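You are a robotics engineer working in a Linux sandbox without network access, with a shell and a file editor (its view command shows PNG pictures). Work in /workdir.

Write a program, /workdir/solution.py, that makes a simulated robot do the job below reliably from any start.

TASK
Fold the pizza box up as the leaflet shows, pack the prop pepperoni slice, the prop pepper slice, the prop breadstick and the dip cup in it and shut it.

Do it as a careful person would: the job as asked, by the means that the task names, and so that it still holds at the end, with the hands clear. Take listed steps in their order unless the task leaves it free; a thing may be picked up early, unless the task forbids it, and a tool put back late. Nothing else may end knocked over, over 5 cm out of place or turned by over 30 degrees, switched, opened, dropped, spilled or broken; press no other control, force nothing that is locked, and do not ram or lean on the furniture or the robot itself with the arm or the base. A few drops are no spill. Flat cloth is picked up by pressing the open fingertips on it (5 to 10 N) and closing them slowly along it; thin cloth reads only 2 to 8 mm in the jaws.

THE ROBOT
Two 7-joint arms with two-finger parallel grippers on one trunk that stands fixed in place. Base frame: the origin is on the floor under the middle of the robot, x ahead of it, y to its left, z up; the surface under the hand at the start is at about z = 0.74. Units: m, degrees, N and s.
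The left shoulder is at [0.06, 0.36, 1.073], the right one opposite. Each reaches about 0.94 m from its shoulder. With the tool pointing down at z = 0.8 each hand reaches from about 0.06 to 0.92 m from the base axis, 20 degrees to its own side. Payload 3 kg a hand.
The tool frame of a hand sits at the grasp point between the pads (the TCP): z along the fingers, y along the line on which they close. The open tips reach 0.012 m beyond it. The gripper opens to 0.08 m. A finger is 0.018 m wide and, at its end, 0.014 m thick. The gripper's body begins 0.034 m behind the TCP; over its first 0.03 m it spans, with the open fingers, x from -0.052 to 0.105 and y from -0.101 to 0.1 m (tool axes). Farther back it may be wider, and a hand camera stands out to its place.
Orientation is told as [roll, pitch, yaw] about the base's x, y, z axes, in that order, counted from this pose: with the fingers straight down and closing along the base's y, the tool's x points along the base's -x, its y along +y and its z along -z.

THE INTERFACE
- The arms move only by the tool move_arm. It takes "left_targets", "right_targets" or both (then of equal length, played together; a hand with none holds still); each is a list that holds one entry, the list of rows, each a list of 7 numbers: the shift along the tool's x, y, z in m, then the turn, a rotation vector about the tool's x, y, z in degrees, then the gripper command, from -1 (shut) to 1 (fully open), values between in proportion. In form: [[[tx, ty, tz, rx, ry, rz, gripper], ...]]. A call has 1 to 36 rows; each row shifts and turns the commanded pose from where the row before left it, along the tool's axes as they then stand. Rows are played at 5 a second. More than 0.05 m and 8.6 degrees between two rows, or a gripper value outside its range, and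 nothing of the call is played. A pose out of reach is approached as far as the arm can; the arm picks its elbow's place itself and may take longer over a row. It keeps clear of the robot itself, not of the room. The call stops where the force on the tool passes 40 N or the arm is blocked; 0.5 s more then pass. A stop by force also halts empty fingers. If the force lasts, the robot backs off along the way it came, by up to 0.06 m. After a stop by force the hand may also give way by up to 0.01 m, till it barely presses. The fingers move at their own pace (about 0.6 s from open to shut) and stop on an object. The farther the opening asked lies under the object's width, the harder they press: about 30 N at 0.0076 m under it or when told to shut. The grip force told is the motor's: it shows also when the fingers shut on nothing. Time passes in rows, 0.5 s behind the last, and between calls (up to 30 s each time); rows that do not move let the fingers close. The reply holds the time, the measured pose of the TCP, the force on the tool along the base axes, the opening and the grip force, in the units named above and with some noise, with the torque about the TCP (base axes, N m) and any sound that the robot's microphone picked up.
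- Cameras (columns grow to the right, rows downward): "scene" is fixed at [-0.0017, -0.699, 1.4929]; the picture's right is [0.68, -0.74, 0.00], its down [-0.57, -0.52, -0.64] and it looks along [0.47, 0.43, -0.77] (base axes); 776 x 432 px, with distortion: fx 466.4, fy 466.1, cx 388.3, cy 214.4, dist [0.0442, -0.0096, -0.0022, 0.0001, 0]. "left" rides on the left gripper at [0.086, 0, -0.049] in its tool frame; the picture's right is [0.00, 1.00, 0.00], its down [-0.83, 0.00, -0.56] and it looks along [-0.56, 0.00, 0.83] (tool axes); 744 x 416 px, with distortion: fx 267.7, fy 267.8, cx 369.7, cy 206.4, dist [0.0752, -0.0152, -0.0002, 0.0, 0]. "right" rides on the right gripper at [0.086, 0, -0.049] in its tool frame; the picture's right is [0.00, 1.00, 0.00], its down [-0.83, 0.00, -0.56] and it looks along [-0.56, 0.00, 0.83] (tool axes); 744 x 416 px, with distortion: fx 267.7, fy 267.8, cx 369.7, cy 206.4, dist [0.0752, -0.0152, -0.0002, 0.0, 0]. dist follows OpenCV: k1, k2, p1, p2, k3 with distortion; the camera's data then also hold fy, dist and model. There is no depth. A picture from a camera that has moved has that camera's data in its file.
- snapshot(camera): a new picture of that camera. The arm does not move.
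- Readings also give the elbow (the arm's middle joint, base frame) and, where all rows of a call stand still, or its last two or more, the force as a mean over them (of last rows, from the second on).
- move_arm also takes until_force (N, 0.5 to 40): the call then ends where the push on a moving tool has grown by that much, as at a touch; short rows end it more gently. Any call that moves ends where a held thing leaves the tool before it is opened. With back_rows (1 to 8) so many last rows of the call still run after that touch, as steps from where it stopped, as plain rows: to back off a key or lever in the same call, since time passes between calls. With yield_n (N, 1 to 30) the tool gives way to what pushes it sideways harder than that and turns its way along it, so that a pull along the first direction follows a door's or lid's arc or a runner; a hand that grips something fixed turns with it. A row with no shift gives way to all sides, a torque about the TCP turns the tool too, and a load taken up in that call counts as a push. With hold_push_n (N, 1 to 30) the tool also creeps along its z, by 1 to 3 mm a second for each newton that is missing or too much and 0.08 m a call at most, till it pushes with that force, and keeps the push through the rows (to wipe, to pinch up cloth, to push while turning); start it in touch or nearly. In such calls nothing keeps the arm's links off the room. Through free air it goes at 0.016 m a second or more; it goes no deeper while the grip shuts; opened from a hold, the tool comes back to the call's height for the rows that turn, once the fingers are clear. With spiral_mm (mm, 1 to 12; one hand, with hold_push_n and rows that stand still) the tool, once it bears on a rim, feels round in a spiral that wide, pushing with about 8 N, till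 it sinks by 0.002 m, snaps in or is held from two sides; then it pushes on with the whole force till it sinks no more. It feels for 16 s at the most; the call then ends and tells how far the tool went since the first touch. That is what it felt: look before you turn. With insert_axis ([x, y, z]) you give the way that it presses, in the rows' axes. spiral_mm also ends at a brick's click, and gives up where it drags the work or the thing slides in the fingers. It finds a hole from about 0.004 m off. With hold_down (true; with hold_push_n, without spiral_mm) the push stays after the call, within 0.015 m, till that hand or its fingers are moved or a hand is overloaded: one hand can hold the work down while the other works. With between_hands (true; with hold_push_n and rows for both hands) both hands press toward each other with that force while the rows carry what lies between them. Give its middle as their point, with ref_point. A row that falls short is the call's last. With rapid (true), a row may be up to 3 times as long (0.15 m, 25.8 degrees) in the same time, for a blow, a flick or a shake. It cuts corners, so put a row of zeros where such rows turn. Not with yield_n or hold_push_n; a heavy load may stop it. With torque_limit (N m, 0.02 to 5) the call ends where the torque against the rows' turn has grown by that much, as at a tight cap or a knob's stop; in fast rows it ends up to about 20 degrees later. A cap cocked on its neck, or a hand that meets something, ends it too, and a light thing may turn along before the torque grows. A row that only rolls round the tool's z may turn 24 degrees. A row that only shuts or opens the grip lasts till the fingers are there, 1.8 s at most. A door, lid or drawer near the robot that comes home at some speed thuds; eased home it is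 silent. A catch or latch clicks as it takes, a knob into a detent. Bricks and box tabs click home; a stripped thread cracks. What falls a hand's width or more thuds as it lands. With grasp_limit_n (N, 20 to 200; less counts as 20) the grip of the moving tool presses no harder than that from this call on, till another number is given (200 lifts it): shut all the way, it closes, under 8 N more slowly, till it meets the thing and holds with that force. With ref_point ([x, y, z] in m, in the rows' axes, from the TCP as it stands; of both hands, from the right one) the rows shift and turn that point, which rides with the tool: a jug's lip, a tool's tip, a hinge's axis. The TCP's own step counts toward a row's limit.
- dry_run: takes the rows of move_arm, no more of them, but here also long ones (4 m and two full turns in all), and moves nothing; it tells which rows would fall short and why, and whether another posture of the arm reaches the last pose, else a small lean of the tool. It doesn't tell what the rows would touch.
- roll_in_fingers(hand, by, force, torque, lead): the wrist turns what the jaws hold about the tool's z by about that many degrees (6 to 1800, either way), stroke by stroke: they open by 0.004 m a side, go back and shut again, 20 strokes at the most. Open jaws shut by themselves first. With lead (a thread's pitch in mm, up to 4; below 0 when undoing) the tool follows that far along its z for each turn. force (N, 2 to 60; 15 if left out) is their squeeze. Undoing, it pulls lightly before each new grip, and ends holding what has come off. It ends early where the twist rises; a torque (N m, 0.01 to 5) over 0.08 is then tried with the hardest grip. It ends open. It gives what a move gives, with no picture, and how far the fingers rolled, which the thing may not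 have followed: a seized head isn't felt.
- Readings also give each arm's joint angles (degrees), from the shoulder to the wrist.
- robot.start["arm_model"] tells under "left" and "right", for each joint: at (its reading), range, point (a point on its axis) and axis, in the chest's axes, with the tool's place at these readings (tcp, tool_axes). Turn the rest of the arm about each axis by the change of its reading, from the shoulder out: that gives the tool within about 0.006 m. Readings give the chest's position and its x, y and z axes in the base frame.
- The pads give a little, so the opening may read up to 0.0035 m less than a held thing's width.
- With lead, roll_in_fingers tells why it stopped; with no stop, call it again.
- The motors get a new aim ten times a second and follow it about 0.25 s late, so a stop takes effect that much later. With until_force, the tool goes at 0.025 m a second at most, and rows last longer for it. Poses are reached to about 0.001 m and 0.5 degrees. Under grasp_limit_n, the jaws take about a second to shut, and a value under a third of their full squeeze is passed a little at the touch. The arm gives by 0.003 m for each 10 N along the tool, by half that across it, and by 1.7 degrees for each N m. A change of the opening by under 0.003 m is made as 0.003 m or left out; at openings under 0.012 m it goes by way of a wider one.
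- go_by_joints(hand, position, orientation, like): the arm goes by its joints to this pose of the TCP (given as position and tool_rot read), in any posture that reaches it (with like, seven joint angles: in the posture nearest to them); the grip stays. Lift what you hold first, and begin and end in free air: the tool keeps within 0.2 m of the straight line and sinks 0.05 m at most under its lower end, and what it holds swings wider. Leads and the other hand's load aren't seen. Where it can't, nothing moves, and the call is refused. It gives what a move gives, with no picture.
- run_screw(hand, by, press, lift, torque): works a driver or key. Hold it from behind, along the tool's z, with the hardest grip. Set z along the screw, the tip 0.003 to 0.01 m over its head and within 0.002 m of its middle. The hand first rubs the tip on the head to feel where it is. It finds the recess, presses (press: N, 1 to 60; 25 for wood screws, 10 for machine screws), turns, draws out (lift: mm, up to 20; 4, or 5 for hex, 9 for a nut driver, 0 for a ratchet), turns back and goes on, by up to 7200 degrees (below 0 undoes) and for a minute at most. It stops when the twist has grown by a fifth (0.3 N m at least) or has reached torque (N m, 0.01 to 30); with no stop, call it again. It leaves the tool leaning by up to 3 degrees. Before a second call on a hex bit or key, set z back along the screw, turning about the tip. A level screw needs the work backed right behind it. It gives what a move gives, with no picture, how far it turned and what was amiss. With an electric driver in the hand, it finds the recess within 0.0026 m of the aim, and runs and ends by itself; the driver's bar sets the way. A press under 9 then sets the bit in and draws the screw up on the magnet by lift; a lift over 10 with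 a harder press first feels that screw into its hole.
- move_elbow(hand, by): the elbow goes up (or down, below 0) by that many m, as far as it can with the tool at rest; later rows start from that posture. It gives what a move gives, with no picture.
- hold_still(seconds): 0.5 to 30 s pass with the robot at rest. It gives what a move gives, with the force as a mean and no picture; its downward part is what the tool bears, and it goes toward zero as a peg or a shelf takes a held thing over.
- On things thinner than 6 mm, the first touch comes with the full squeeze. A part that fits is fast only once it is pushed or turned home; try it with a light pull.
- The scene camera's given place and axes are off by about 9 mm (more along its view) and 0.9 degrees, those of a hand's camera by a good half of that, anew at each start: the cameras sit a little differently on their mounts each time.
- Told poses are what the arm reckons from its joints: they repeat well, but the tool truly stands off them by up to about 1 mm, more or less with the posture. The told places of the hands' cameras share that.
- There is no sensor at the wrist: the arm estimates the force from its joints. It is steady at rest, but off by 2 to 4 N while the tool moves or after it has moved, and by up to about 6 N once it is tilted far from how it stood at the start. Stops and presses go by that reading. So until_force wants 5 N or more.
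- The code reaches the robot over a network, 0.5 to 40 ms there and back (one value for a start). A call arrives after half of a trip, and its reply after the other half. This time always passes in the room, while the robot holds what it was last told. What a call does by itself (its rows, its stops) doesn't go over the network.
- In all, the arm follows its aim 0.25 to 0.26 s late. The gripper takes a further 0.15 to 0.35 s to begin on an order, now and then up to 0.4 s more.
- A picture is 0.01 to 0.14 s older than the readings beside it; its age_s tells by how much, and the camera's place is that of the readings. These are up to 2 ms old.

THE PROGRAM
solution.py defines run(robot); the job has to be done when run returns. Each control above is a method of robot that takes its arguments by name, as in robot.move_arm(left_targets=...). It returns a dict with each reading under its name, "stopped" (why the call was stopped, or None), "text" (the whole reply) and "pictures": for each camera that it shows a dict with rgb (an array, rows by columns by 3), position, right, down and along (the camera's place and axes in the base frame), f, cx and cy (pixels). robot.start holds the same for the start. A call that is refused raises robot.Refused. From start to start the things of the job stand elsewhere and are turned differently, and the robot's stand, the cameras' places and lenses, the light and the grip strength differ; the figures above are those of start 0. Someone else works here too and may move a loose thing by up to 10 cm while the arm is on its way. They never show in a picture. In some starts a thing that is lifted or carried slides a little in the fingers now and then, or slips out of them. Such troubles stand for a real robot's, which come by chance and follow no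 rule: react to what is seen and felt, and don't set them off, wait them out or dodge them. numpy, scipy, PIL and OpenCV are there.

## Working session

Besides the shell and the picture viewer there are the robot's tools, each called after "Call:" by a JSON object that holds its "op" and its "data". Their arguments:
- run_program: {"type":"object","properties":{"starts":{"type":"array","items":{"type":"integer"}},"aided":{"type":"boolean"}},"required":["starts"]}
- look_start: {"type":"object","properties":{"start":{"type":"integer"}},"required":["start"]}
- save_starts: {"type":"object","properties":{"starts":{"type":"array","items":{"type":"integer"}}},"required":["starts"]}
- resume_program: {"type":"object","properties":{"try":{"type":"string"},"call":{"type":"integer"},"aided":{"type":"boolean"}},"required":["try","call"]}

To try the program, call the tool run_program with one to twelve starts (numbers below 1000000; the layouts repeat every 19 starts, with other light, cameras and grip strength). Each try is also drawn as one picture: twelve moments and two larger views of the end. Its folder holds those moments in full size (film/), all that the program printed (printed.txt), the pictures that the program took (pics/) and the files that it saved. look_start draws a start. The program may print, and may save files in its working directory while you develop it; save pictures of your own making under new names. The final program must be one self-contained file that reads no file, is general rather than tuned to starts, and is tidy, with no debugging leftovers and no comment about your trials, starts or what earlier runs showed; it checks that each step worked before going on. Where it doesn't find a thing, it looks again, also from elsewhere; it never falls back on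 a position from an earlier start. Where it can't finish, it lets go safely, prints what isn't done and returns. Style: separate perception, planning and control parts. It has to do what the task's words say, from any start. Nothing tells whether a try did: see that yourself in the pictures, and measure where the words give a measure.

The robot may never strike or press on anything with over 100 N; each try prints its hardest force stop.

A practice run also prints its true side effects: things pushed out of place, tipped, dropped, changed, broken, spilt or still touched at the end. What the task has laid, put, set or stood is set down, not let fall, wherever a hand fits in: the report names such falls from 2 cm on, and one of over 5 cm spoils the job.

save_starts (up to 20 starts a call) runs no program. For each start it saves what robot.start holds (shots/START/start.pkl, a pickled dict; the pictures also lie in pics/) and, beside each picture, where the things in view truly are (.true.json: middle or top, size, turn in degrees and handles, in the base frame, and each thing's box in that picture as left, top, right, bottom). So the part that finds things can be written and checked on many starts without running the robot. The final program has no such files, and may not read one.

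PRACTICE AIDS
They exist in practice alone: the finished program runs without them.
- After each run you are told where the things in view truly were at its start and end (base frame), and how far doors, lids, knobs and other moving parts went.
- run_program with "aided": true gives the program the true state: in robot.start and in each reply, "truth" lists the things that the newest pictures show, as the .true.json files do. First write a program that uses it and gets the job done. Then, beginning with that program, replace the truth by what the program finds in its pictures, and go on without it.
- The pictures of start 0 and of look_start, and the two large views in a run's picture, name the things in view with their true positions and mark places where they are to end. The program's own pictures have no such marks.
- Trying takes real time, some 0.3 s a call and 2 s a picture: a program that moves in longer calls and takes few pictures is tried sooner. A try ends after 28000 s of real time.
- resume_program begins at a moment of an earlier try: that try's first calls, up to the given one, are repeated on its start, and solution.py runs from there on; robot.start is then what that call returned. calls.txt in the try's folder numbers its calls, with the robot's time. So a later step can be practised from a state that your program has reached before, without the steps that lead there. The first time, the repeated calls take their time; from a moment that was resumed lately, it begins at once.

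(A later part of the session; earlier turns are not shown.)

```bash
cd /workdir; cat src/b_perception.py
```

```text
# ======================================================================================
# Perception
# ======================================================================================

TABLE_TINT = -0.15      # log(blue / red), counted from the table's, above which a pixel is table
FOOD_TINT = -0.62       # ... below which it is one of the coloured props
PEPPER_GREEN = -0.52    # log(green / red), counted likewise, that most of the pepper topping exceeds
MOUNT_SPREAD = np.array([3.5, 3.5, 3.5, 0.4, 0.4, 0.4])


class View:
    """A picture of a hand camera. mount is that camera's error of place and axes, shared by its views."""

    def __init__(self, hand, picture, mount, fingers):
        self.hand, self.mount = hand, mount
        self.told_position = np.asarray(picture['position']) * 1000 - TABLE_ORIGIN
        told = np.column_stack([picture['right'], picture['down'], picture['along']])
        self.told_axes = Rotation.from_matrix(told).as_matrix()
        self.focal = np.array([picture['f'], picture.get('fy', picture['f'])])
        self.centre = np.array([picture['cx'], picture['cy']])
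        self.distortion = picture.get('dist', np.zeros(5))
        rgb = np.float32(picture['rgb'])
        self.red = rgb[..., 0].copy()
        self.usable = np.ones(self.red.shape, np.float32)
        for finger in fingers:
            outline = cv2.convexHull(np.int32(self.project(finger)))
            cv2.fillConvexPoly(self.usable, outline, 0)
        soft = cv2.blur(rgb, (3, 3)) + 4
        tint, greenness = np.log(soft[..., 2] / soft[..., 0]), np.log(soft[..., 1] / soft[..., 0])
        table = (self.usable > 0) & (tint > np.percentile(tint[self.usable > 0], 98) - 0.12)
        self.tint, self.greenness = tint - np.median(tint[table]), greenness - np.median(greenness[table])

    @property
    def position(self):
        return self.told_position + self.told_axes @ self.mount[:3]

    @property
    def axes(self):
        return self.told_axes @ cv2.Rodrigues(np.radians(self.mount[3:]))[0]

    def project(self, points):
        """Pixels of points of the table frame; far outside the picture for points behind the lens."""
        local = (points - self.position) @ self.axes
        depth = np.maximum(local[..., 2], 1e-3)
        x, y = local[..., 0] / depth, local[..., 1] / depth
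        r = np.minimum(x * x + y * y, 3.5)
        k1, k2, p1, p2, k3 = self.distortion
        scale = 1 + r * (k1 + r * (k2 + r * k3))
        x, y = np.clip(x, -9, 9), np.clip(y, -9, 9)
        bent = np.stack([x * scale + 2 * p1 * x * y + p2 * (r + 2 * x * x),
                         y * scale + p1 * (r + 2 * y * y) + 2 * p2 * x * y], -1)
        return bent * self.focal + self.centre

    def sample(self, image, pixels):
        pixels = np.float32(pixels)
        flat = pixels.reshape(-1, pixels.shape[-2], 2)
        return cv2.remap(image, flat, None, cv2.INTER_LINEAR).reshape(pixels.shape[:-1])

    def from_above(self, grid):
        """The tint, and where it is seen, over a grid on the table."""
        pixels = self.project(raised(grid.points, 0))
        return self.sample(self.tint, pixels), self.sample(self.usable, pixels) > 0.99

    def on_table(self, points):
        """Where points seem to lie on the table, seen from this camera."""
        eye = self.position
        return eye[:2] + (points[:, :2] - eye[:2]) * (eye[2] / np.maximum(eye[2] - points[:, 2:], 30))


class Grid:
    """A square raster on the table: columns along x, rows along y."""

    def __init__(self, middle, reach, step):
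        self.step = step
        ticks = step * np.arange(-int(reach / step), int(reach / step) + 1)
        self.points = np.stack(np.meshgrid(ticks + middle[0], ticks + middle[1]), -1)
        self.shape = self.points.shape[:2]

    def cells(self, points):
        return (np.asarray(points)[..., :2] - self.points[0, 0]) / self.step

    def places(self, cells):
        return cells * self.step + self.points[0, 0]

    def paint(self, shapes):
        """Mask of the convex hulls of these sets of points."""
        mask = np.zeros(self.shape, np.uint8)
        for shape in shapes:
            cv2.fillConvexPoly(mask, cv2.convexHull(np.int32(self.cells(shape) * 16)), 1, shift=4)
        return mask

    def grown(self, mask, by):
        size = 2 * int(round(by / self.step)) + 1
        return cv2.dilate(np.uint8(mask), cv2.getStructuringElement(cv2.MORPH_ELLIPSE, (size, size)))

    def distance(self, mask):
        """Distance of each cell from the mask."""
        return cv2.distanceTransform(np.uint8(mask == 0), cv2.DIST_L2, 5) * self.step

    def look_up(self, image, points):
        column, row = np.moveaxis(np.int32(np.round(self.cells(points))), -1, 0)
        return image[np.clip(row, 0, self.shape[0] - 1), np.clip(column, 0, self.shape[1] - 1)]


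# --- The box: its outline is searched from above, then its edges are fitted ---------------

class EdgeModel:
    """Points along the edges of the panels, and the planes that bound each panel."""

    def __init__(self, spacing=9.0):
        points, tangents, owners = [], [], []
        self.planes = np.zeros((len(PANELS), 9, 4))
        self.planes[..., 3] = 1
        self.white = np.ones((len(PANELS), 9), bool)
        for i, (name, panel) in enumerate(PANELS.items()):
            self.planes[i, :2] = [(0, 0, 1, CARD), (0, 0, -1, 0)]
            joined = [panel] * bool(panel.parent) + [p for p in PANELS.values() if p.parent == name]
            for k, (a, b) in enumerate(zip(panel.outline, np.roll(panel.outline, -1, 0))):
                tangent = raised(unit(b - a), 0)
                normal = np.cross(tangent, Z)
                self.planes[i, 2 + k] = (*normal, normal[:2] @ a)
                self.white[i, 2 + k] = any(np.abs((np.array([a, b]) - p.crease[:2]) @ p.outward[:2]).max() < 0.1
                                           for p in joined)
                count = int(np.linalg.norm(b - a) / spacing)
                for share in (np.arange(count) + 0.5) / max(count, 1):
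                    for z in (0, CARD):
                        points.append(raised(a + share * (b - a), z))
                        tangents.append(tangent)
                        owners.append(i)
        self.points, self.tangents, self.owners = np.array(points), np.array(tangents), np.array(owners)
        self.carried = {crease: np.array([hangs_on(name, crease) for name in PANELS]) for crease in CREASES}

    def cast(self, axes, origins, eye, targets):
        """What the rays from the eye to the targets meet first: is it the box, is it white, how far."""
        normals = np.einsum('pij,pkj->pki', axes, self.planes[..., :3])
        room = self.planes[..., 3] - np.einsum('pki,pi->pk', normals, eye - origins)
        closing = (np.float32(targets - eye) @ np.float32(normals.reshape(-1, 3).T)).reshape(-1, *room.shape)
        reach = np.float32(room) / np.where(closing == 0, np.float32(1e-9), closing)
        entries = np.where(closing < 0, reach, np.float32(0))
        entry, leaving = entries.max(2), np.where(closing >= 0, reach, np.float32(9)).min(2)
        entry = np.where((entry < leaving) & (entry > 0), entry, np.inf)
        rays, first = np.arange(len(targets)), entry.argmin(1)
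        hit = np.isfinite(entry[rays, first])
        return hit, hit & self.white[first, entries[rays, first].argmax(1)], entry[rays, first]

    def visible(self, view, box, only=None):
        """The edge points that a view should show as white card next to a cut edge or the table."""
        axes, origins = map(np.array, zip(*box.frames().values()))
        chosen = np.ones(len(self.owners), bool) if only is None else self.carried[only][self.owners]
        owners = self.owners[chosen]
        points = np.einsum('nij,nj->ni', axes[owners], self.points[chosen]) + origins[owners]
        tangents = np.einsum('nij,nj->ni', axes[owners], self.tangents[chosen])
        keep = view.sample(view.usable, view.project(points)[:, None] + SURROUND).min(1) > 0.99
        owners, points, tangents = owners[keep], points[keep], tangents[keep]
        if not len(points):
            return None
        eye = view.position
        across = unit(np.cross(points - eye, tangents))
        pixel = ((points - eye) @ view.axes[:, 2] / view.focal[0])[:, None] * across
        offsets = np.array([-2.0, -0.1, 0.1, 0.8, -0.8, 2.0])[:, None, None]
        hit, white, depth = (a.reshape(len(offsets), -1) for a in
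                             self.cast(axes, origins, eye, (points + offsets * pixel).reshape(-1, 3)))
        forward = white[0] & white[1] & ~white[2] & ~white[3]
        backward = white[5] & white[2] & ~white[1] & ~white[4]
        keep = (forward | backward) & (np.minimum(depth[1], depth[2]) > 0.985)
        if not keep.any():
            return None
        outward = np.where(forward[:, None], across, -across)[keep]
        points, pixels = points[keep], view.project(points[keep])
        along = unit(view.project(points + tangents[keep]) - pixels)
        normals = along[:, ::-1] * [1, -1]
        normals *= np.sign(np.sum(normals * (view.project(points + outward) - pixels), 1))[:, None]
        return Edges(owners[keep], points, pixels, normals, ~np.where(forward, hit[5], hit[0])[keep])


Edges = namedtuple('Edges', 'owners points pixels normals on_table')
SURROUND = np.array([(-4, -4), (-4, 4), (4, -4), (4, 4)])
EDGES = EdgeModel()


def measure_edges(view, edges, reach):
    """For each edge point: how many pixels out a step from bright to dark lies, and whether there is one."""
    steps = np.arange(-reach - 3, reach + 3.1, 0.5)
    lines = edges.pixels[:, None] + steps[:, None] * edges.normals[:, None]
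    aside = edges.normals[:, None, ::-1] * [1, -1]
    red = np.mean([view.sample(view.red, lines + k * aside) for k in (-2, -1, 0, 1, 2)], 0)
    table = view.sample(view.tint, lines) > TABLE_TINT
    drop = red[:, 4:-8] - red[:, 8:-4]
    contrast = drop / (red[:, 4:-8] + 10)
    good = (contrast > 0.1) & ~table[:, :-12]
    good[:, 1:-1] &= (drop[:, 1:-1] >= drop[:, :-2]) & (drop[:, 1:-1] >= drop[:, 2:])
    good[:, [0, -1]] = False
    if reach > 4:
        good &= table[:, 12:] | ~edges.on_table[:, None]
    offsets = steps[6:-6]
    merit = good * np.minimum(contrast, 0.3) * np.exp(-0.5 * (offsets / reach) ** 2)
    rows, best = np.arange(len(merit)), np.clip(merit.argmax(1), 1, len(offsets) - 2)
    before, peak, after = (drop[rows, best + k] for k in (-1, 0, 1))
    fine = 0.25 * (after - before) / np.maximum(2 * peak - before - after, 1e-3)
    return offsets[best] + np.clip(fine, -0.5, 0.5), merit.max(1) > 0


def edge_slopes(view, box, edges, creases):
    """How the edge points move across the picture with the box's pose, its creases and the camera's mount."""
    pull = np.stack([np.sum((view.project(edges.points + 0.1 * axis) - edges.pixels) * edges.normals, 1) / 0.1
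                     for axis in (X, Y, Z)], 1)
    frames = box.frames()
    columns = [pull[:, 0], pull[:, 1], np.radians(np.cross(edges.points - box.origin, pull)[:, 2])]
    for name in creases:
        axes, origin = frames[name]
        lever = edges.points - (axes @ PANELS[name].crease + origin)
        torque = np.cross(lever, pull) @ (axes @ np.cross(PANELS[name].outward, Z))
        columns.append(np.radians(torque) * EDGES.carried[name][edges.owners])
    mount = np.zeros((len(pull), len(HANDS), 6))
    mount[:, HANDS.index(view.hand)] = -np.hstack([
        pull @ view.axes, np.radians(np.cross(edges.points - view.position, pull)) @ view.axes])
    return np.hstack([np.stack(columns, 1), mount.reshape(len(pull), -1)])


def fit_box(views, box, creases=(), reaches=(8, 5, 3, 2, 2), mounts=None):
    """Fit the box's pose and these creases to the pictures; given the mounts, correct those as well.

    Returns the box and the share of its expected edge points that were found.
    """
    first, share = box, 0.0
    for reach in reaches:
        slopes, offsets, expected = [], [], 0
        for view in views:
            edges = EDGES.visible(view, box)
            if edges:
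                offset, found = measure_edges(view, edges, reach)
                slopes.append(edge_slopes(view, box, edges, creases)[found])
                offsets.append(offset[found])
                expected += len(found)
        if sum(map(len, offsets)) < 20:
            return first, 0.0
        slopes, offsets = np.vstack(slopes), np.concatenate(offsets)
        drift = [*(box.pose - first.pose), *(box.angles[c] - first.angles[c] for c in creases)]
        spread = [30, 30, 10] + [4] * len(creases)
        if mounts is None:
            slopes = slopes[:, :len(drift)]
        else:
            drift, spread = drift + [*mounts.ravel()], spread + [*MOUNT_SPREAD] * len(HANDS)
        stiffness = 1 / np.square(spread)
        step = np.zeros(len(drift))
        for scale in (reach, reach / 2, reach / 4, reach / 4):
            weights = 1 / (1 + ((offsets - slopes @ step) / scale) ** 2)
            step = np.linalg.solve(slopes.T * weights @ slopes + np.diag(stiffness),
                                   slopes.T @ (weights * offsets) - stiffness * drift)
        share = np.sum(np.abs(offsets - slopes @ step) < 1.3) / expected
        box = box.moved_to(box.pose + step[:3]).folded(
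            {c: box.angles[c] + d for c, d in zip(creases, step[3:])})
        if mounts is not None:
            mounts += step[-mounts.size:].reshape(mounts.shape)
    return box, share


def agreement(views, box, only=None):
    """How well the pictures bear out the edges of the box, or of the panels beyond one crease."""
    total = 0.0
    for view in views:
        edges = EDGES.visible(view, box, only)
        if edges:
            offset, found = measure_edges(view, edges, 2.5)
            total += np.sum(found * np.exp(-0.5 * (offset / 1.5) ** 2) - 0.3)
    return total


def covers_table(views, box, only):
    """How much of the panels beyond a crease would stand where the pictures show bare table."""
    points = np.vstack([0.75 * corners + 0.25 * corners.mean(0)
                        for name, corners in zip(PANELS, box.corners()) if hangs_on(name, only)])
    return sum(np.sum((view.sample(view.tint, pixels) > TABLE_TINT) & (view.sample(view.usable, pixels) > 0.99))
               for view in views for pixels in [view.project(points)])


def search_creases(views, box, crease, guesses):
    """The box with the guess (angles by crease, all beyond this one) that suits the pictures clearly best."""
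    boxes = [box] + [box.folded(guess) for guess in guesses]
    return max(boxes, key=lambda b: agreement(views, b, crease) - 2 * covers_table(views, b, crease) + 5 * (b is box))


def search_box(views, box, reach, turns, step=6.0):
    """The place near the box's where its outline best matches what is not table."""
    size = step * int(470 / step)
    area, patch = Grid(box.origin, reach + size, step), Grid(box.origin, size, step)
    seen = [np.float32(np.where(tint > TABLE_TINT, -1, 1) * usable)
            for tint, usable in (view.from_above(area) for view in views)]
    best = (-np.inf, box.pose)
    for angle in turns:
        corners = box.moved_to(box.pose + [0, 0, angle]).corners()
        score = 0
        for view, image in zip(views, seen):
            shape = patch.paint([view.on_table(c) for c in corners])
            core = 1 - patch.grown(1 - shape, 30)
            pattern = np.float32(2.0 * shape - patch.grown(shape, 30) - 0.7 * core)
            score = score + cv2.matchTemplate(image, pattern, cv2.TM_CCORR)
        _, top, _, cell = cv2.minMaxLoc(score)
        shift = (np.array(cell) - (len(score) - 1) / 2) * step
        best = max(best, (top, box.pose + [*shift, angle]), key=lambda b: b[0])
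    return box.moved_to(best[1])


# --- The props and the table ------------------------------------------------------------

CUP_TOP, CUP_RING = 26, 19.5
BEARINGS = np.array([heading(a)[:2] for a in range(0, 360, 3)]).T


def fit_prop(view, outline, prop):
    """Lay the outline of a prop over one seen from above."""
    extent = (outline @ BEARINGS).max(0)

    def misfit(guess):
        swell = guess[3]
        gaps = (view.on_table(prop._replace(pose=guess[:3]).hull) @ BEARINGS).max(0) + swell - extent
        return np.append(gaps, 5 * swell)

    middle, _, angle = cv2.minAreaRect(np.float32(outline))
    best = min((least_squares(misfit, [*middle, angle + extra, 0], max_nfev=20)
                for extra in range(0, 360 if prop.tumbled else 180, 90)), key=lambda fit: fit.cost)
    return prop._replace(pose=best.x[:3], misfit=np.sqrt(np.mean(best.fun ** 2)))


def name_slice(view, prop):
    """Tell the slices apart by their topping: green rings or red discs. One that lies face down has no name."""
    topping = np.array([(x, y, prop.z + 16) for x in np.arange(-20, 21, 1.0) for y in np.arange(-29, 30, 1.0)])
    pixels = view.project(topping @ turn(Z, prop.pose[2]).T + raised(prop.pose[:2], 0))
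    low, quarter, high = np.percentile(view.sample(view.greenness, pixels), [8, 25, 92])
    kind, least_contrast = ('pepper slice', 0.1) if quarter > PEPPER_GREEN else ('pepperoni slice', 0.3)
    return prop._replace(kind=kind if high - low > least_contrast else 'slice')


def find_props(view, grid, box, within, known=()):
    """The props, other than the known ones, that a view shows whole on a grid, inside the mask within."""
    tint, usable = view.from_above(grid)
    usable &= within
    food = usable & (tint < FOOD_TINT)
    card = grid.paint([view.on_table(c) for c in box.corners()])
    near_card = grid.grown(card, 6) > 0
    pale = usable & (tint < TABLE_TINT) & ~near_card & (grid.grown(food, 5) == 0)
    food &= grid.grown(grid.paint([view.on_table(prop.hull) for prop in known]), 3) == 0
    props = []
    for kinds, mask in ((('pepper slice', 'breadstick'), food), (('dip cup',), pale)):
        mask = cv2.morphologyEx(np.uint8(mask), cv2.MORPH_OPEN, np.ones((5, 5), np.uint8))
        for contour in cv2.findContours(mask, cv2.RETR_EXTERNAL, cv2.CHAIN_APPROX_NONE)[0]:
            if not 900 < cv2.contourArea(contour) * grid.step ** 2 < 12000:
                continue
            outline = grid.places(contour[:, 0])
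            blob = grid.paint([outline])
            ring = grid.grown(blob, 8) > grid.grown(blob, 4)
            if not usable[ring].all() or np.mean(((tint > TABLE_TINT) | near_card)[ring]) < 0.6:
                continue
            on_card = card[blob > 0].mean() > 0.6
            options = [Prop(kind, None, z=CARD * on_card) for kind in kinds]
            if 'dip cup' in kinds and np.mean(tint[ring] > TABLE_TINT) > 0.8:
                options += [Prop('dip cup', None, tumbled=way) for way in TUMBLED_CUP]
            prop = min((fit_prop(view, outline, option) for option in options),
                       key=lambda fit: fit.misfit + 0.5 * bool(fit.tumbled))
            if prop.misfit < (4 if on_card else 2.5):
                props.append(name_slice(view, prop) if 'slice' in prop.kind else prop)
    return props


def find_cup_on_card(view, box):
    """The cup, in a list, where it stands on or beside the white card.

    It shows by the dark ring on its lid or, upside down, by its bright round bottom.
    """
    grid = Grid(box.to_table(BLANK_MIDDLE), 320, 1.0)
    pixels = view.project(raised(grid.points, CUP_TOP + CARD))
    red = view.sample(view.red, pixels) * view.sample(view.usable, pixels)
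    rings, discs = [], []
    for way in BEARINGS.T[::8]:
        inner, ring, outer = (cv2.warpAffine(red, np.column_stack([np.eye(2), -radius * way]), grid.shape)
                              for radius in (CUP_RING - 3.5, CUP_RING, CUP_RING + 2.5))
        rings.append((np.minimum(inner, outer) - ring) / (inner + 20))
        discs.append((inner - np.maximum(ring, outer)) / (inner + 20))
    card, bottom = grid.paint(box.corners()), grid.paint(box.corners()[:1])
    bare_bottom = 1 - grid.grown((bottom == 0) | (view.sample(view.tint, pixels) < FOOD_TINT), 14)
    for contrasts, area, least, tumbled in ((rings, grid.grown(card, 40), 0.04, None),
                                            (discs, bare_bottom, 0.08, 'on its lid')):
        _, contrast, _, cell = cv2.minMaxLoc(np.sort(contrasts, 0)[3] * area)
        if contrast > least:
            return [Prop('dip cup', np.append(grid.places(np.array(cell)), 0), 2.5, CARD * card[cell[::-1]], tumbled)]
    return []


def filled_share(view, prop):
    """How much of the place where a prop should stand shows something other than the table."""
    grid = Grid(prop.pose, 110, 1.5)
    tint, usable = view.from_above(grid)
    inside = usable & (grid.grown(1 - grid.paint([view.on_table(prop.hull)]), 5) == 0)
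    return np.sum(tint[inside] < TABLE_TINT) / max(1, inside.sum())


def best_sightings(views, grid, box, within, known=()):
    """Each kind of prop that the views show, as its steepest and cleanest view has it."""
    found = [(view, find_props(view, grid, box, within, known)) for view in views]
    if not any(prop.kind == 'dip cup' for _, props in found for prop in props):
        found += [(view, find_cup_on_card(view, box)) for view in views]
    sightings = [(np.linalg.norm(view.position[:2] - prop.pose[:2]) + 150 * prop.misfit, prop)
                 for view, props in found for prop in props]
    best = {}
    for _, prop in sorted(sightings, key=lambda sighting: sighting[0]):
        if all(np.linalg.norm(prop.pose[:2] - other.pose[:2]) > 25 for other in [*best.values(), *known]):
            best.setdefault(prop.kind, prop)
    return best


class Table:
    """The table top as a map: how far each place is from its edge and from things that stay on it."""

    def __init__(self, views, box):
        self.grid = grid = Grid((550, -100), 800, 4.0)
        tints, usable = map(np.array, zip(*[view.from_above(grid) for view in views]))
        seen, bare = usable.sum(0), (usable & (tints > TABLE_TINT)).sum(0)
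        top = cv2.morphologyEx(np.uint8(2 * bare > np.maximum(seen, 2)), cv2.MORPH_OPEN, np.ones((3, 3), np.uint8))
        contours = cv2.findContours(top, cv2.RETR_EXTERNAL, cv2.CHAIN_APPROX_SIMPLE)[0]
        corners = grid.places(cv2.boxPoints(cv2.minAreaRect(max(contours, key=cv2.contourArea))))
        self.from_edge = grid.distance(1 - grid.paint([corners]))
        blank = grid.grown(grid.paint(box.corners()), 12)
        covered = np.uint8((self.from_edge > 12) & (seen > 0) & (bare == 0) & (blank == 0))
        self.fixed = cv2.morphologyEx(covered, cv2.MORPH_OPEN, np.ones((23, 23), np.uint8))
        self.from_fixed = grid.distance(self.fixed)

    def edge_room(self, points):
        return self.grid.look_up(self.from_edge, points)

    def fixed_room(self, points):
        """Distance of points from the leaflet, which stands like a tent and leans away from the robot."""
        return self.grid.look_up(self.from_fixed, points - 0.3 * points[..., 2:] * X)
```

```bash
cd /workdir; cat src/c_planning.py
```

```text
# ======================================================================================
# Planning
# ======================================================================================

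HOVER = 130.0           # fingertips at this height pass over the box and the props
OUTWARD = {'left': 1, 'right': -1}      # the way along v in which each hand leaves the other alone


def on_box(box, point, axes, opening=None, spot=(0, 0, TIP)):
    """The pose that brings a spot of the hand to a point of the box frame."""
    axes = box.axes @ axes
    return Pose(box.to_table(point) - axes @ spot, axes, opening)


def low_corner(lean, y=0.0):
    """The middle of the fingertip's rounded corner that is lowest when the hand leans toward its camera."""
    return (5 * np.sign(lean), y, TIP - CORNER)


def shifted(pose, by):
    return pose._replace(position=pose.position + by)


def hovering(pose, height=HOVER):
    return shifted(pose, Z * max(0.0, height - (pose.position + TIP * pose.axes[:, 2])[2]))


def drawn_back(pose):
    """The pose at hovering height from which the fingers point at this one."""
    rise = hovering(pose).position[2] - pose.position[2]
    return shifted(pose, pose.axes[:, 2] * rise / pose.axes[2, 2])


def upright(hand, pose):
    return pose._replace(axes=hand_axes(hand_yaw(hand, pose.axes)))


def from_shoulder(hand, pose):
    """Where the wrist is, counted from the shoulder."""
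    return pose.position - 210 * pose.axes[:, 2] - SHOULDERS[hand]


def plain_posture(hand, pose):
    """Joint angles near those with which the arm takes an upright pose with its elbow on top."""
    wrist, mirror = from_shoulder(hand, pose), -OUTWARD[hand]
    bearing = np.degrees(np.arctan2(wrist[1], wrist[0]))
    return [mirror * bearing, 0, 0, 140, 0, 45, mirror * (bearing - hand_yaw(hand, pose.axes))]


def at_ease(hand, pose):
    """The pose moved to where the arm is neither folded up tight nor stretched out."""
    while np.linalg.norm(from_shoulder(hand, pose)[:2]) < 320:
        pose = shifted(pose, 5 * X)
    while np.linalg.norm(from_shoulder(hand, pose)) > 770:
        pose = shifted(pose, -5 * unit(from_shoulder(hand, pose) * [1, 1, 0]))
    return pose


def can_take(hand, pose, table):
    """Is the pose within the arm's reach, with the arm clear of the trunk and the hand of the leaflet?"""
    wrist = from_shoulder(hand, pose)
    return (310 < np.linalg.norm(wrist[:2]) < 82 + np.sqrt(719 ** 2 - wrist[2] ** 2)
            and -OUTWARD[hand] * wrist[1] < 2 * wrist[0]
            and abs(hand_yaw(hand, pose.axes) - YAW_MIDDLE[hand]) < YAW_PLAY
            and table.fixed_room(np.vstack([HAND_BODY @ pose.axes.T + pose.position, *finger_shapes(pose)])).min() > 7)


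def standoff(pose, table):
    """The pose drawn toward the robot until the hand can turn freely."""
    while table.fixed_room(pose.position * [1, 1, 0]) < 130 and pose.position[0] > 450:
        pose = shifted(pose, -10 * X)
    return pose


# --- Places to look from and to work at -------------------------------------------------

def survey_poses(wide):
    """Pairs of poses whose pictures cover the table."""
    spread = 130 * wide
    return [{hand: Pose(np.array([x, y + OUTWARD[hand] * spread, 330]), hand_axes(-OUTWARD[hand] * yaw), opening)
             for hand, y in (('left', left), ('right', right))}
            for x, left, right, yaw, opening in (
                (380, 200, -330, 0, 0), (540, 260, -400, 80, OPEN), (520, 200, -330, 165, OPEN))]


def viewing_poses(box):
    """Poses from which the two cameras show the whole box."""
    lid_is_up = box.angles['back wall'] > 15
    return {'left': on_box(box, (-80, 140, 228), hand_axes(0), OPEN),
            'right': on_box(box, (-80, -380, 280) if lid_is_up else (-80, -260, 228), hand_axes(0), OPEN)}


def tray_view(box):
    return {**viewing_poses(box), 'left': on_box(box, (0, 0, HOVER), hand_axes(-90), OPEN)}


def calibration_poses(box):
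    """Close views of the blank from several sides, which tell a camera's error from the box's place."""
    return [{'left': on_box(box, (u, 70, z), hand_axes(-yaw), OPEN),
             'right': on_box(box, (u, -230, z), hand_axes(yaw), OPEN)}
            for u, z, yaw in ((-50, 130, 0), (0, 170, 90), (40, 140, 170))]


# The box's poses for folding the tray, for the flap and the near wing, and for all that follows.
Places = namedtuple('Places', 'tray rim lid')


def working_places(table):
    """Poses at which both arms reach the work, on the table and short of the leaflet."""
    strip = table.grid.points[np.abs(table.grid.points[:, 0, 1] + 120) < 230].reshape(-1, 2)
    near = np.median([row[table.edge_room(row) > 0, 0].min(initial=900)
                      for row in strip.reshape(-1, table.grid.shape[1], 2)])
    far = strip[table.grid.look_up(table.fixed, strip) > 0, 0].min(initial=2000)
    tray, rim = min(max(500, near + 165), far - 280), max(495, near + 155)
    y = 95 + 1.2 * (rim - 495)
    return Places(np.array([tray, np.interp(tray, [430, 500], [0, -110]), 0]),
                  np.array([rim, y, 0]), np.array([min(rim, far - 255), y, 0]))


def working_room(box, ahead, grid):
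    """Mask of the part of the table that the box and the hands will sweep at the places still ahead."""
    def area(pose, u, back, front):
        return Box(*pose).to_table([(-u, back, 0), (u, back, 0), (u, front, 0), (-u, front, 0)])

    shapes = [area(pose, *extent) for pose in ahead[-2:] for extent in ((120, -420, 130), (190, -420, -150))]
    if len(ahead) == len(Places._fields):
        shapes += [area(ahead[0], 165, -420, 175), area(ahead[0], 105, 0, 240)]
    shapes += [np.vstack(box.moved_to(box.pose + share * (ahead[0] - box.pose)).corners())
               for share in np.linspace(0, 1, 6)]
    return grid.paint(shapes)


# --- Pushing the flat blank by its edges ------------------------------------------------

BLANK_GYRATION = 165.0
PUSH_SPOTS = (
    [(np.array([s * u, v, 0.0]), -s * X) for s in (-1, 1)
     for u, v in [(SIDE_U + WALL, v) for v in (-72, -35, 15, 70)] + [(WING_U + WING, v) for v in (-225, -285)]]
    + [(np.array([u, FLAP_V - FLAP, 0.0]), Y) for u in (-45, 0, 45)] + [(np.array([0.0, 202.0, 0.0]), -Y)])
Push = namedtuple('Push', 'hand spot path result')


def pushed(box, spot, length):
    """The box after a push square to its edge that takes its middle so far."""
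    point, inward = spot
    angle = np.degrees(length * np.cross(point - BLANK_MIDDLE, inward)[2] / BLANK_GYRATION ** 2)
    middle = box.to_table(BLANK_MIDDLE + length * np.sinc(angle / 360) * turn(Z, angle / 2) @ inward)
    yaw = box.pose[2] + angle
    return box.moved_to([*(middle - turn(Z, yaw) @ BLANK_MIDDLE)[:2], yaw])


def push_path(box, spot, length, yaw, lean):
    """Poses of closed fingers whose narrow side skims the table behind the edge. The first is short of it."""
    point, inward = spot
    axes = hand_axes(yaw, lean, inward)
    corner = low_corner(axes[:, 0] @ inward)
    return [on_box(pushed(box, spot, done), point - gap * inward + CORNER * Z, axes, 0, corner)
            for done, gap in [(0, 16)] + [(done, 3.6) for done in np.linspace(0, length, 2 + int(length / 25))]]


def plan_push(box, goal, table, props, avoid=()):
    """The one push that takes the blank nearest to the goal, other than by these pairs of hand and spot."""
    def distance(b):
        gap = b.to_table(BLANK_MIDDLE) - Box(*goal).to_table(BLANK_MIDDLE)
        return np.hypot(np.linalg.norm(gap), 1.3 * BLANK_GYRATION * np.radians(wrap(b.pose[2] - goal[2])))

    def room(points):
        gaps = [np.linalg.norm(points[:, None, :2] - p.hull[::3, :2], axis=2).min() for p in props]
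        return min([table.fixed_room(points).min()] + gaps)

    rim = EDGES.points[::4]
    needed = min(15, room(box.to_table(rim)) - 4)
    options = [(distance(pushed(box, spot, length)), index, length)
               for index, spot in enumerate(PUSH_SPOTS) for length in range(8, 200, 8)]
    for left_over, index, length in sorted(options):
        if left_over > distance(box) - 3:
            break
        spot = PUSH_SPOTS[index]
        stages = [pushed(box, spot, done) for done in np.linspace(0, length, 6)[1:]]
        if any(room(b.to_table(rim)) < needed or table.edge_room(b.to_table(BLANK_MIDDLE)) < 90 for b in stages):
            continue
        square = np.degrees(np.arctan2(spot[1][1], spot[1][0]))
        hands = HANDS if box.to_table(spot[0])[1] > 0 else HANDS[::-1]
        for lean, hand in [(lean, hand) for lean in (0, 12, 24) for hand in hands if (hand, index) not in avoid]:
            for yaw in sorted((square, square + 180), key=lambda a: abs(wrap(a + box.pose[2] + 20 * OUTWARD[hand]))):
                path = push_path(box, spot, length, yaw, lean)
                if (all(can_take(hand, pose, table) for pose in path + [hovering(path[0])])
                        and room(np.vstack(finger_shapes(path[0]))) > 10):
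                    return Push(hand, index, path, stages[-1])
    return None


# --- Taking and setting down the props --------------------------------------------------

Grasp = namedtuple('Grasp', 'hand pose width upright')


def is_clear(pose, box, props):
    """Can the open hand come straight down to this pose without meeting the box or these props?"""
    grid = Grid(pose.position, 130, 2.0)
    corners = box.corners()
    fingers = grid.paint([f[f[:, 2] < 35] for f in finger_shapes(pose, 2) if f[:, 2].min() < 35])
    if (fingers & grid.paint([p.hull for p in props])).any():
        return False
    if (grid.paint(finger_shapes(pose, -3)) & grid.paint([c for c in corners if c[:, 2].max() > 8])).any():
        return False
    body = (HAND_BODY @ pose.axes.T + pose.position)[np.abs(HAND_BODY[:, 0]) < 60]
    return not (grid.paint([body]) & grid.paint([c for c in corners if c[:, 2].max() > body[:, 2].min() - 2])).any()


def plan_grasp(prop, box, others, table):
    """The plainest grasp of a prop: upright and across its short side where reach and room allow."""
    shape = prop.shape
    sides = [(yaw, shape.width, 0) for yaw in range(90, 450, 30 if shape.width == shape.length else 180)]
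    if 'slice' in prop.kind:
        sides += [(yaw, shape.length, 30) for yaw in (0, 180)]
    tilts = (0, -10, 10) if prop.kind == 'breadstick' else (0,)
    options = [(penalty + abs(lean) + 2 * abs(tilt) + (24 - gap) / 4 + lift + 60 * (hand == 'right')
                + abs(wrap(prop.pose[2] + yaw - 0.7 * YAW_MIDDLE[hand])) / 60,
                hand, prop.pose[2] + yaw, width, lean, tilt, gap, lift)
               for hand in HANDS for yaw, width, penalty in sides for lean in (0, -10, 10, -20, 20, -28, 28)
               for tilt in tilts for gap in (24, 10) for lift in (0, 3)]
    for _, hand, yaw, width, lean, tilt, gap, lift in sorted(options):
        axes = hand_axes(yaw) @ turn(Y, lean) @ turn(X, tilt)
        opening = min(OPEN, width + gap)
        tips = raised(prop.pose[:2], prop.z + shape.grip + lift + (opening / 2 + FINGER) * abs(sind(tilt)) / 2)
        pose = Pose(tips - TIP * axes[:, 2], axes, opening)
        if all(can_take(hand, p, table) for p in (pose, hovering(pose))) and is_clear(pose, box, others):
            return Grasp(hand, pose, width, hand == 'left' and lean == tilt == 0 and width == shape.width)
    return None


def carried_to(grasp, prop, goal):
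    """The hand's pose that puts the grasped prop where goal has it."""
    spin = turn(Z, goal.pose[2] - prop.pose[2])
    offset = grasp.pose.position - raised(prop.pose[:2], prop.z)
    return Pose(raised(goal.pose[:2], goal.z) + spin @ offset, spin @ grasp.pose.axes, None)


def plan_parking(grasp, prop, others, room, table):
    """The prop at a place outside the working room, where the left hand can take it upright."""
    grid = table.grid
    reach = np.linalg.norm(grid.points - SHOULDERS['left'][:2], axis=2)
    own_reach = np.linalg.norm(grid.points - SHOULDERS[grasp.hand][:2], axis=2)
    radius = prop.shape.length / 2 + 8
    slack = np.min([grid.distance(room) - radius, table.from_edge - radius, table.from_fixed - 115,
                    770 - reach, 790 - own_reach, reach - 335]
                   + [np.linalg.norm(grid.points - p.pose[:2], axis=2) - radius - p.shape.length / 2 - 20
                      for p in others], 0)
    merit = np.minimum(slack, 15) - 0.02 * np.linalg.norm(grid.points - prop.pose[:2], axis=2)
    best = np.unravel_index(merit.argmax(), merit.shape)
    if slack[best] < -12:
        return None
    for spin in sorted(range(-180, 180, 15), key=lambda a: abs(wrap(prop.pose[2] + a, 180)) + abs(a) / 4):
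        goal = prop.put_at(grid.points[best], prop.pose[2] + spin, 0.0)
        if can_take(grasp.hand, carried_to(grasp, prop, goal)._replace(opening=OPEN), table):
            return goal
    return None


def plan_packing(grasp, prop, box, others):
    """The prop in its slot or at the nearest free place, turned so that the hand closes along u."""
    shape, grid = prop.shape, Grid(box.origin, 130, 1.0)
    yaw = prop.pose[2] + box.pose[2] - 90 - hand_yaw('left', grasp.pose.axes)
    taken = grid.grown(grid.paint([p.hull for p in others]), 2)
    room = SIDE_U - 25 - shape.width / 2, END_V - 12 - shape.length / 2
    shifts = sorted(((u, v) for u in range(-100, 101, 4) for v in range(-100, 101, 4)), key=np.linalg.norm)
    for place in (place for place in np.add(shape.slot, shifts) if np.all(np.abs(place) < room)):
        goal = prop.put_at(box.to_table(raised(place, 0)), yaw, CARD)
        fingers = finger_shapes(carried_to(grasp, prop, goal)._replace(opening=grasp.width))
        if not (taken & grid.paint([goal.hull] + [f[f[:, 2] < 35] for f in fingers])).any():
            return goal
    return None


# --- Folding ----------------------------------------------------------------------------

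# One hand pins the card down at a point while the other works; it may lean toward its camera.
Pin = namedtuple('Pin', 'hand point yaw lean opening')
# A panel that is lifted off the table by its edge: where along the crease, and how far it is
# bent, since a crease keeps only about 0.6 of that. bite is the fingers' preload on the edge.
# The hand leans back from the panel, and aside to keep its wrist off the other arm.
Fold = namedtuple('Fold', 'hand place yaw height peak bite lean aside pin')
FOLDS = {
    'near wall': Fold('right', -25, 90, WALL, 151, 6.5, 8, 0, Pin('left', (54, 20), -180, 24, 70)),
    'far wall': Fold('left', 22, -90, WALL, 161, 7.0, 8, 16, Pin('right', (-52, -18), 0, 10, OPEN)),
    'flap': Fold('right', 0, 0, FLAP, 135, 5.5, 8, 0, Pin('left', (0, -170), -90, 0, 70)),
    'near wing': Fold('right', -280, 90, WING, 166, 7.0, 6, 0, Pin('left', (54, -235), -180, 23, 70)),
    'far wing': Fold('left', -218, -90, WING, 166, 7.0, 4, 16, Pin('right', (-51, -262), 0, 10, OPEN)),
}
EAR_HANDS = {'front': ('left', Pin('right', (0, -152), 0, 0, 70)), 'back': ('right', Pin('left', (0, 152), 0, 0, 70))}
EAR_PEAK = 150
SKIM_LEAN = 2.3         # just enough to keep the inner finger off the card


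def pin_pose(box, pin):
    """The pose in which the pinning fingers just touch the card."""
    axes = hand_axes(pin.yaw) @ turn(Y, -pin.lean)
    return on_box(box, (*pin.point, CARD + CORNER), axes, pin.opening, low_corner(pin.lean))


class Crease:
    """Finger poses in the plane across a flat panel's crease: s runs from the crease toward the edge."""

    def __init__(self, box, name):
        self.box, self.fold, self.outward = box, FOLDS[name], PANELS[name].outward
        self.origin = PANELS[name].crease * [1, 1, 0] + self.fold.place * (X + Y - np.abs(self.outward))

    def finger(self, s, z, lean, opening, y):
        axes = hand_axes(self.fold.yaw, lean, self.outward) @ turn(Y, -self.fold.aside)
        corner = low_corner(self.fold.aside, y * np.sign(axes[:, 1] @ self.outward))
        return on_box(self.box, self.origin + s * self.outward + (z + CORNER) * Z, axes, opening, corner)

    def pad(self, s, z):
        """The outer finger of the open hand, by the lower edge of its pad."""
        return self.finger(s, z, SKIM_LEAN, OPEN, OPEN / 2)

    def back(self, s, z, lean=SKIM_LEAN):
        """The closed hand, by the lower edge of the inner finger's back."""
        return self.finger(s, z, lean, 0, -FINGER)

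    def pad_offset(self, measured, s, z):
        """How far a measured pose is from pad(s, z), outward and upward."""
        gap = (measured.position - self.pad(s, z).position) @ self.box.axes
        return gap @ self.outward, gap[2]

    def move_by(self, s, z):
        self.origin = self.origin + s * self.outward + z * Z

    def prying(self, bite, top=32):
        """The pad bears on the edge and takes it up along its arc by friction, then lets go of it."""
        edge = self.fold.height
        path = [self.pad(edge - x, -0.2) for x in np.linspace(3, bite, 5)[1:]]
        path += [self.pad((edge - bite) * cosd(a), max(0.6, (edge - bite) * sind(a)))
                 for a in (2, 5, *np.linspace(10, top, 4))]
        z = (edge + 4) * sind(top)
        return path, [self.pad((edge + 4) * cosd(top), z), self.pad(edge + 8, z)]

    def bending(self, start, bite, peak):
        """The back of the closed fingers takes the panel on from the start to the peak, then comes back."""
        def on_edge(angle, bite):
            lap, lean = np.interp(angle, [10, 45, 76], [6, 7, 11]), np.interp(angle, [10, 45], [SKIM_LEAN, fold.lean])
            s, z = face(angle, edge - bite)
            return self.back(s - lap * sind(lean), max(1.8, z - lap), lean)

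        def face(angle, radius):
            return (radius * cosd(angle) + CARD / 2 * sind(angle),
                    radius * sind(angle) + CARD / 2 * (1 - cosd(angle)))

        fold, edge, radius = self.fold, self.fold.height, self.fold.height - 13
        path = [self.back(edge + 12, z) for z in (30, 12, 5)]
        path += [on_edge(start, x) for x in (-8, -4, -2, *np.linspace(-1, bite, 7))]
        path += [on_edge(a, np.interp(a, [35, 60], [bite, 0])) for a in np.linspace(start, 76, 14)[1:]]
        angles = np.linspace(90, peak, 6)
        path += [self.back(*face(a, radius), lean) for a, lean in zip(angles, np.linspace(fold.lean, 15, 6))]
        return path, path[-2:-7:-2] + [self.back(s * edge, radius, fold.lean) for s in (0.4, 0.6)]


def ear_pose(box, name, angle, gap=0.0, rise=0.0):
    """Closed fingers against the outside of an ear that is folded by the angle."""
    side, end = PANELS[PANELS[name].parent].outward, PANELS[name].outward
    along, normal = end * cosd(angle) - side * sind(angle), side * cosd(angle) + end * sind(angle)
    corner = 9 * np.clip(4 * cosd(angle), -1, 1) * side + FINGER * min(1, 4 * sind(angle)) * end
    point = (SIDE_U + 1.5) * side + EAR_V * end + 46 * along + (CARD / 2 + gap) * normal + corner + (11 + rise) * Z
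    return on_box(box, point, hand_axes(0, np.interp(angle, [0, 60, 90, 120], [6, 14, 14, 6]), normal), 0)


def wall_grip(box, name):
    """The pose in which a hand holds a standing wall by its faces."""
    if name == 'near wall':
        return on_box(box, (-SIDE_U, -58, 22), hand_axes(90))
    return on_box(box, (0, 93, 25), hand_axes(0))


def pitched(box, pose, v, angle):
    """A pose that rides with the box as this is tipped about the line across it at v."""
    spin, pivot = turn(box.axes[:, 0], angle), box.to_table((0, v, 0))
    return Pose(pivot + spin @ (pose.position - pivot), spin @ pose.axes, None)


def front_back(box, v, z, lean, opening=0.0):
    """The left hand, closing along v, by the back of the finger that faces the tray."""
    return on_box(box, (0, v, z), hand_axes(0, lean), opening, (0, -opening / 2 - FINGER, TIP))


def front_pad(box, v, z, lean, opening):
    """The left hand, closing along v, by the pad of the finger that stays outside the front wall."""
    return on_box(box, (0, v, z), hand_axes(0, lean), opening, (0, opening / 2, TIP))


def inner_wall_point(angle, curl, reach):
    """(v, z) on the outside of the inner wall, with the front wall at the angle and its top curled."""
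    way = [heading(a)[:2] for a in (angle, angle + curl / 2, angle + curl, angle + curl - 90)]
    return (END_V, CARD / 2) + WALL * way[0] + ROLL * way[1] + reach * way[2] + CARD / 2 * way[3]


def front_raising(box):
    """The fingers, under the end of the inner wall, stand the front wall up and open behind it."""
    path = [front_back(box, *(inner_wall_point(a, 16, 47) - 15 * heading(65)[:2]), 25) for a in (20, 30, 40, 50)]
    path += [front_back(box, *inner_wall_point(a, 12, 32), lean) for a, lean in ((60, 28), (70, 33), (80, 39), (87, 45))]
    return path, [front_back(box, *inner_wall_point(87, 12, 32), 45, w) for w in (15, 30, 45, 45, 45)]


def front_righting(box):
    """The outer finger stands up a front wall that has sprung back with its inner wall curled over."""
    return [front_pad(box, v, z, lean, 70) for v, z, lean in (
        (165, 110, 35), (165, 33, 35), (140, 33, 45), (120, 32, 45), (100, 33, 45))]


def front_rolling(box):
    """One finger backs the front wall while the other takes the inner wall over, then down to it."""
    over = [(120, 46, 45, 45), (110, 45, 45, 45), (99.5, 45, 45, 45), (99, 44, 30, 42)]
    down = [(99, 42, 15, 38), (99, 40, 0, 35), (99, 30, 0, 30), (99, 22, 0, 30), (99, 14, 0, 27), (99, 13, 0, 23),
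            (99, 15, 0, 23), (98.5, 15, 0, 19), (98.5, 15, 0, 15)]
    return [front_pad(box, *p) for p in over], [front_pad(box, *p) for p in down]


def astride_front(box, z, opening=None, v=93.0):
    """The left hand over the doubled front wall, closing across it."""
    return on_box(box, (0, v, z), hand_axes(0), opening)


def lid_point(total, reach):
    """(v, z) on the outside of the lid when the back wall and the lid are folded by the total together."""
    back = min(90, 0.72 * total)
    way = [heading(180 - a)[:2] for a in (back, total, total - 90)]
    return (-END_V, CARD / 2) + WALL * way[0] + reach * way[1] + CARD / 2 * way[2]


def behind_lid(box, v, z, lean, depth=9):
    """The right hand, by the narrow side of its fingers, behind the lid."""
    return on_box(box, (0, v, z), hand_axes(90, lean, -Y), 60, (-depth, 0, TIP - 1.5))


def lid_pose(box, total, reach, lean, depth=9):
    return behind_lid(box, *lid_point(total, reach), lean, depth)


def before_front(box, v, z):
    """The left hand, by the narrow side of its fingers, in front of the box."""
    return on_box(box, (0, v, z), hand_axes(-90, 45), 60, (-8, 0, TIP - 1.5))
```

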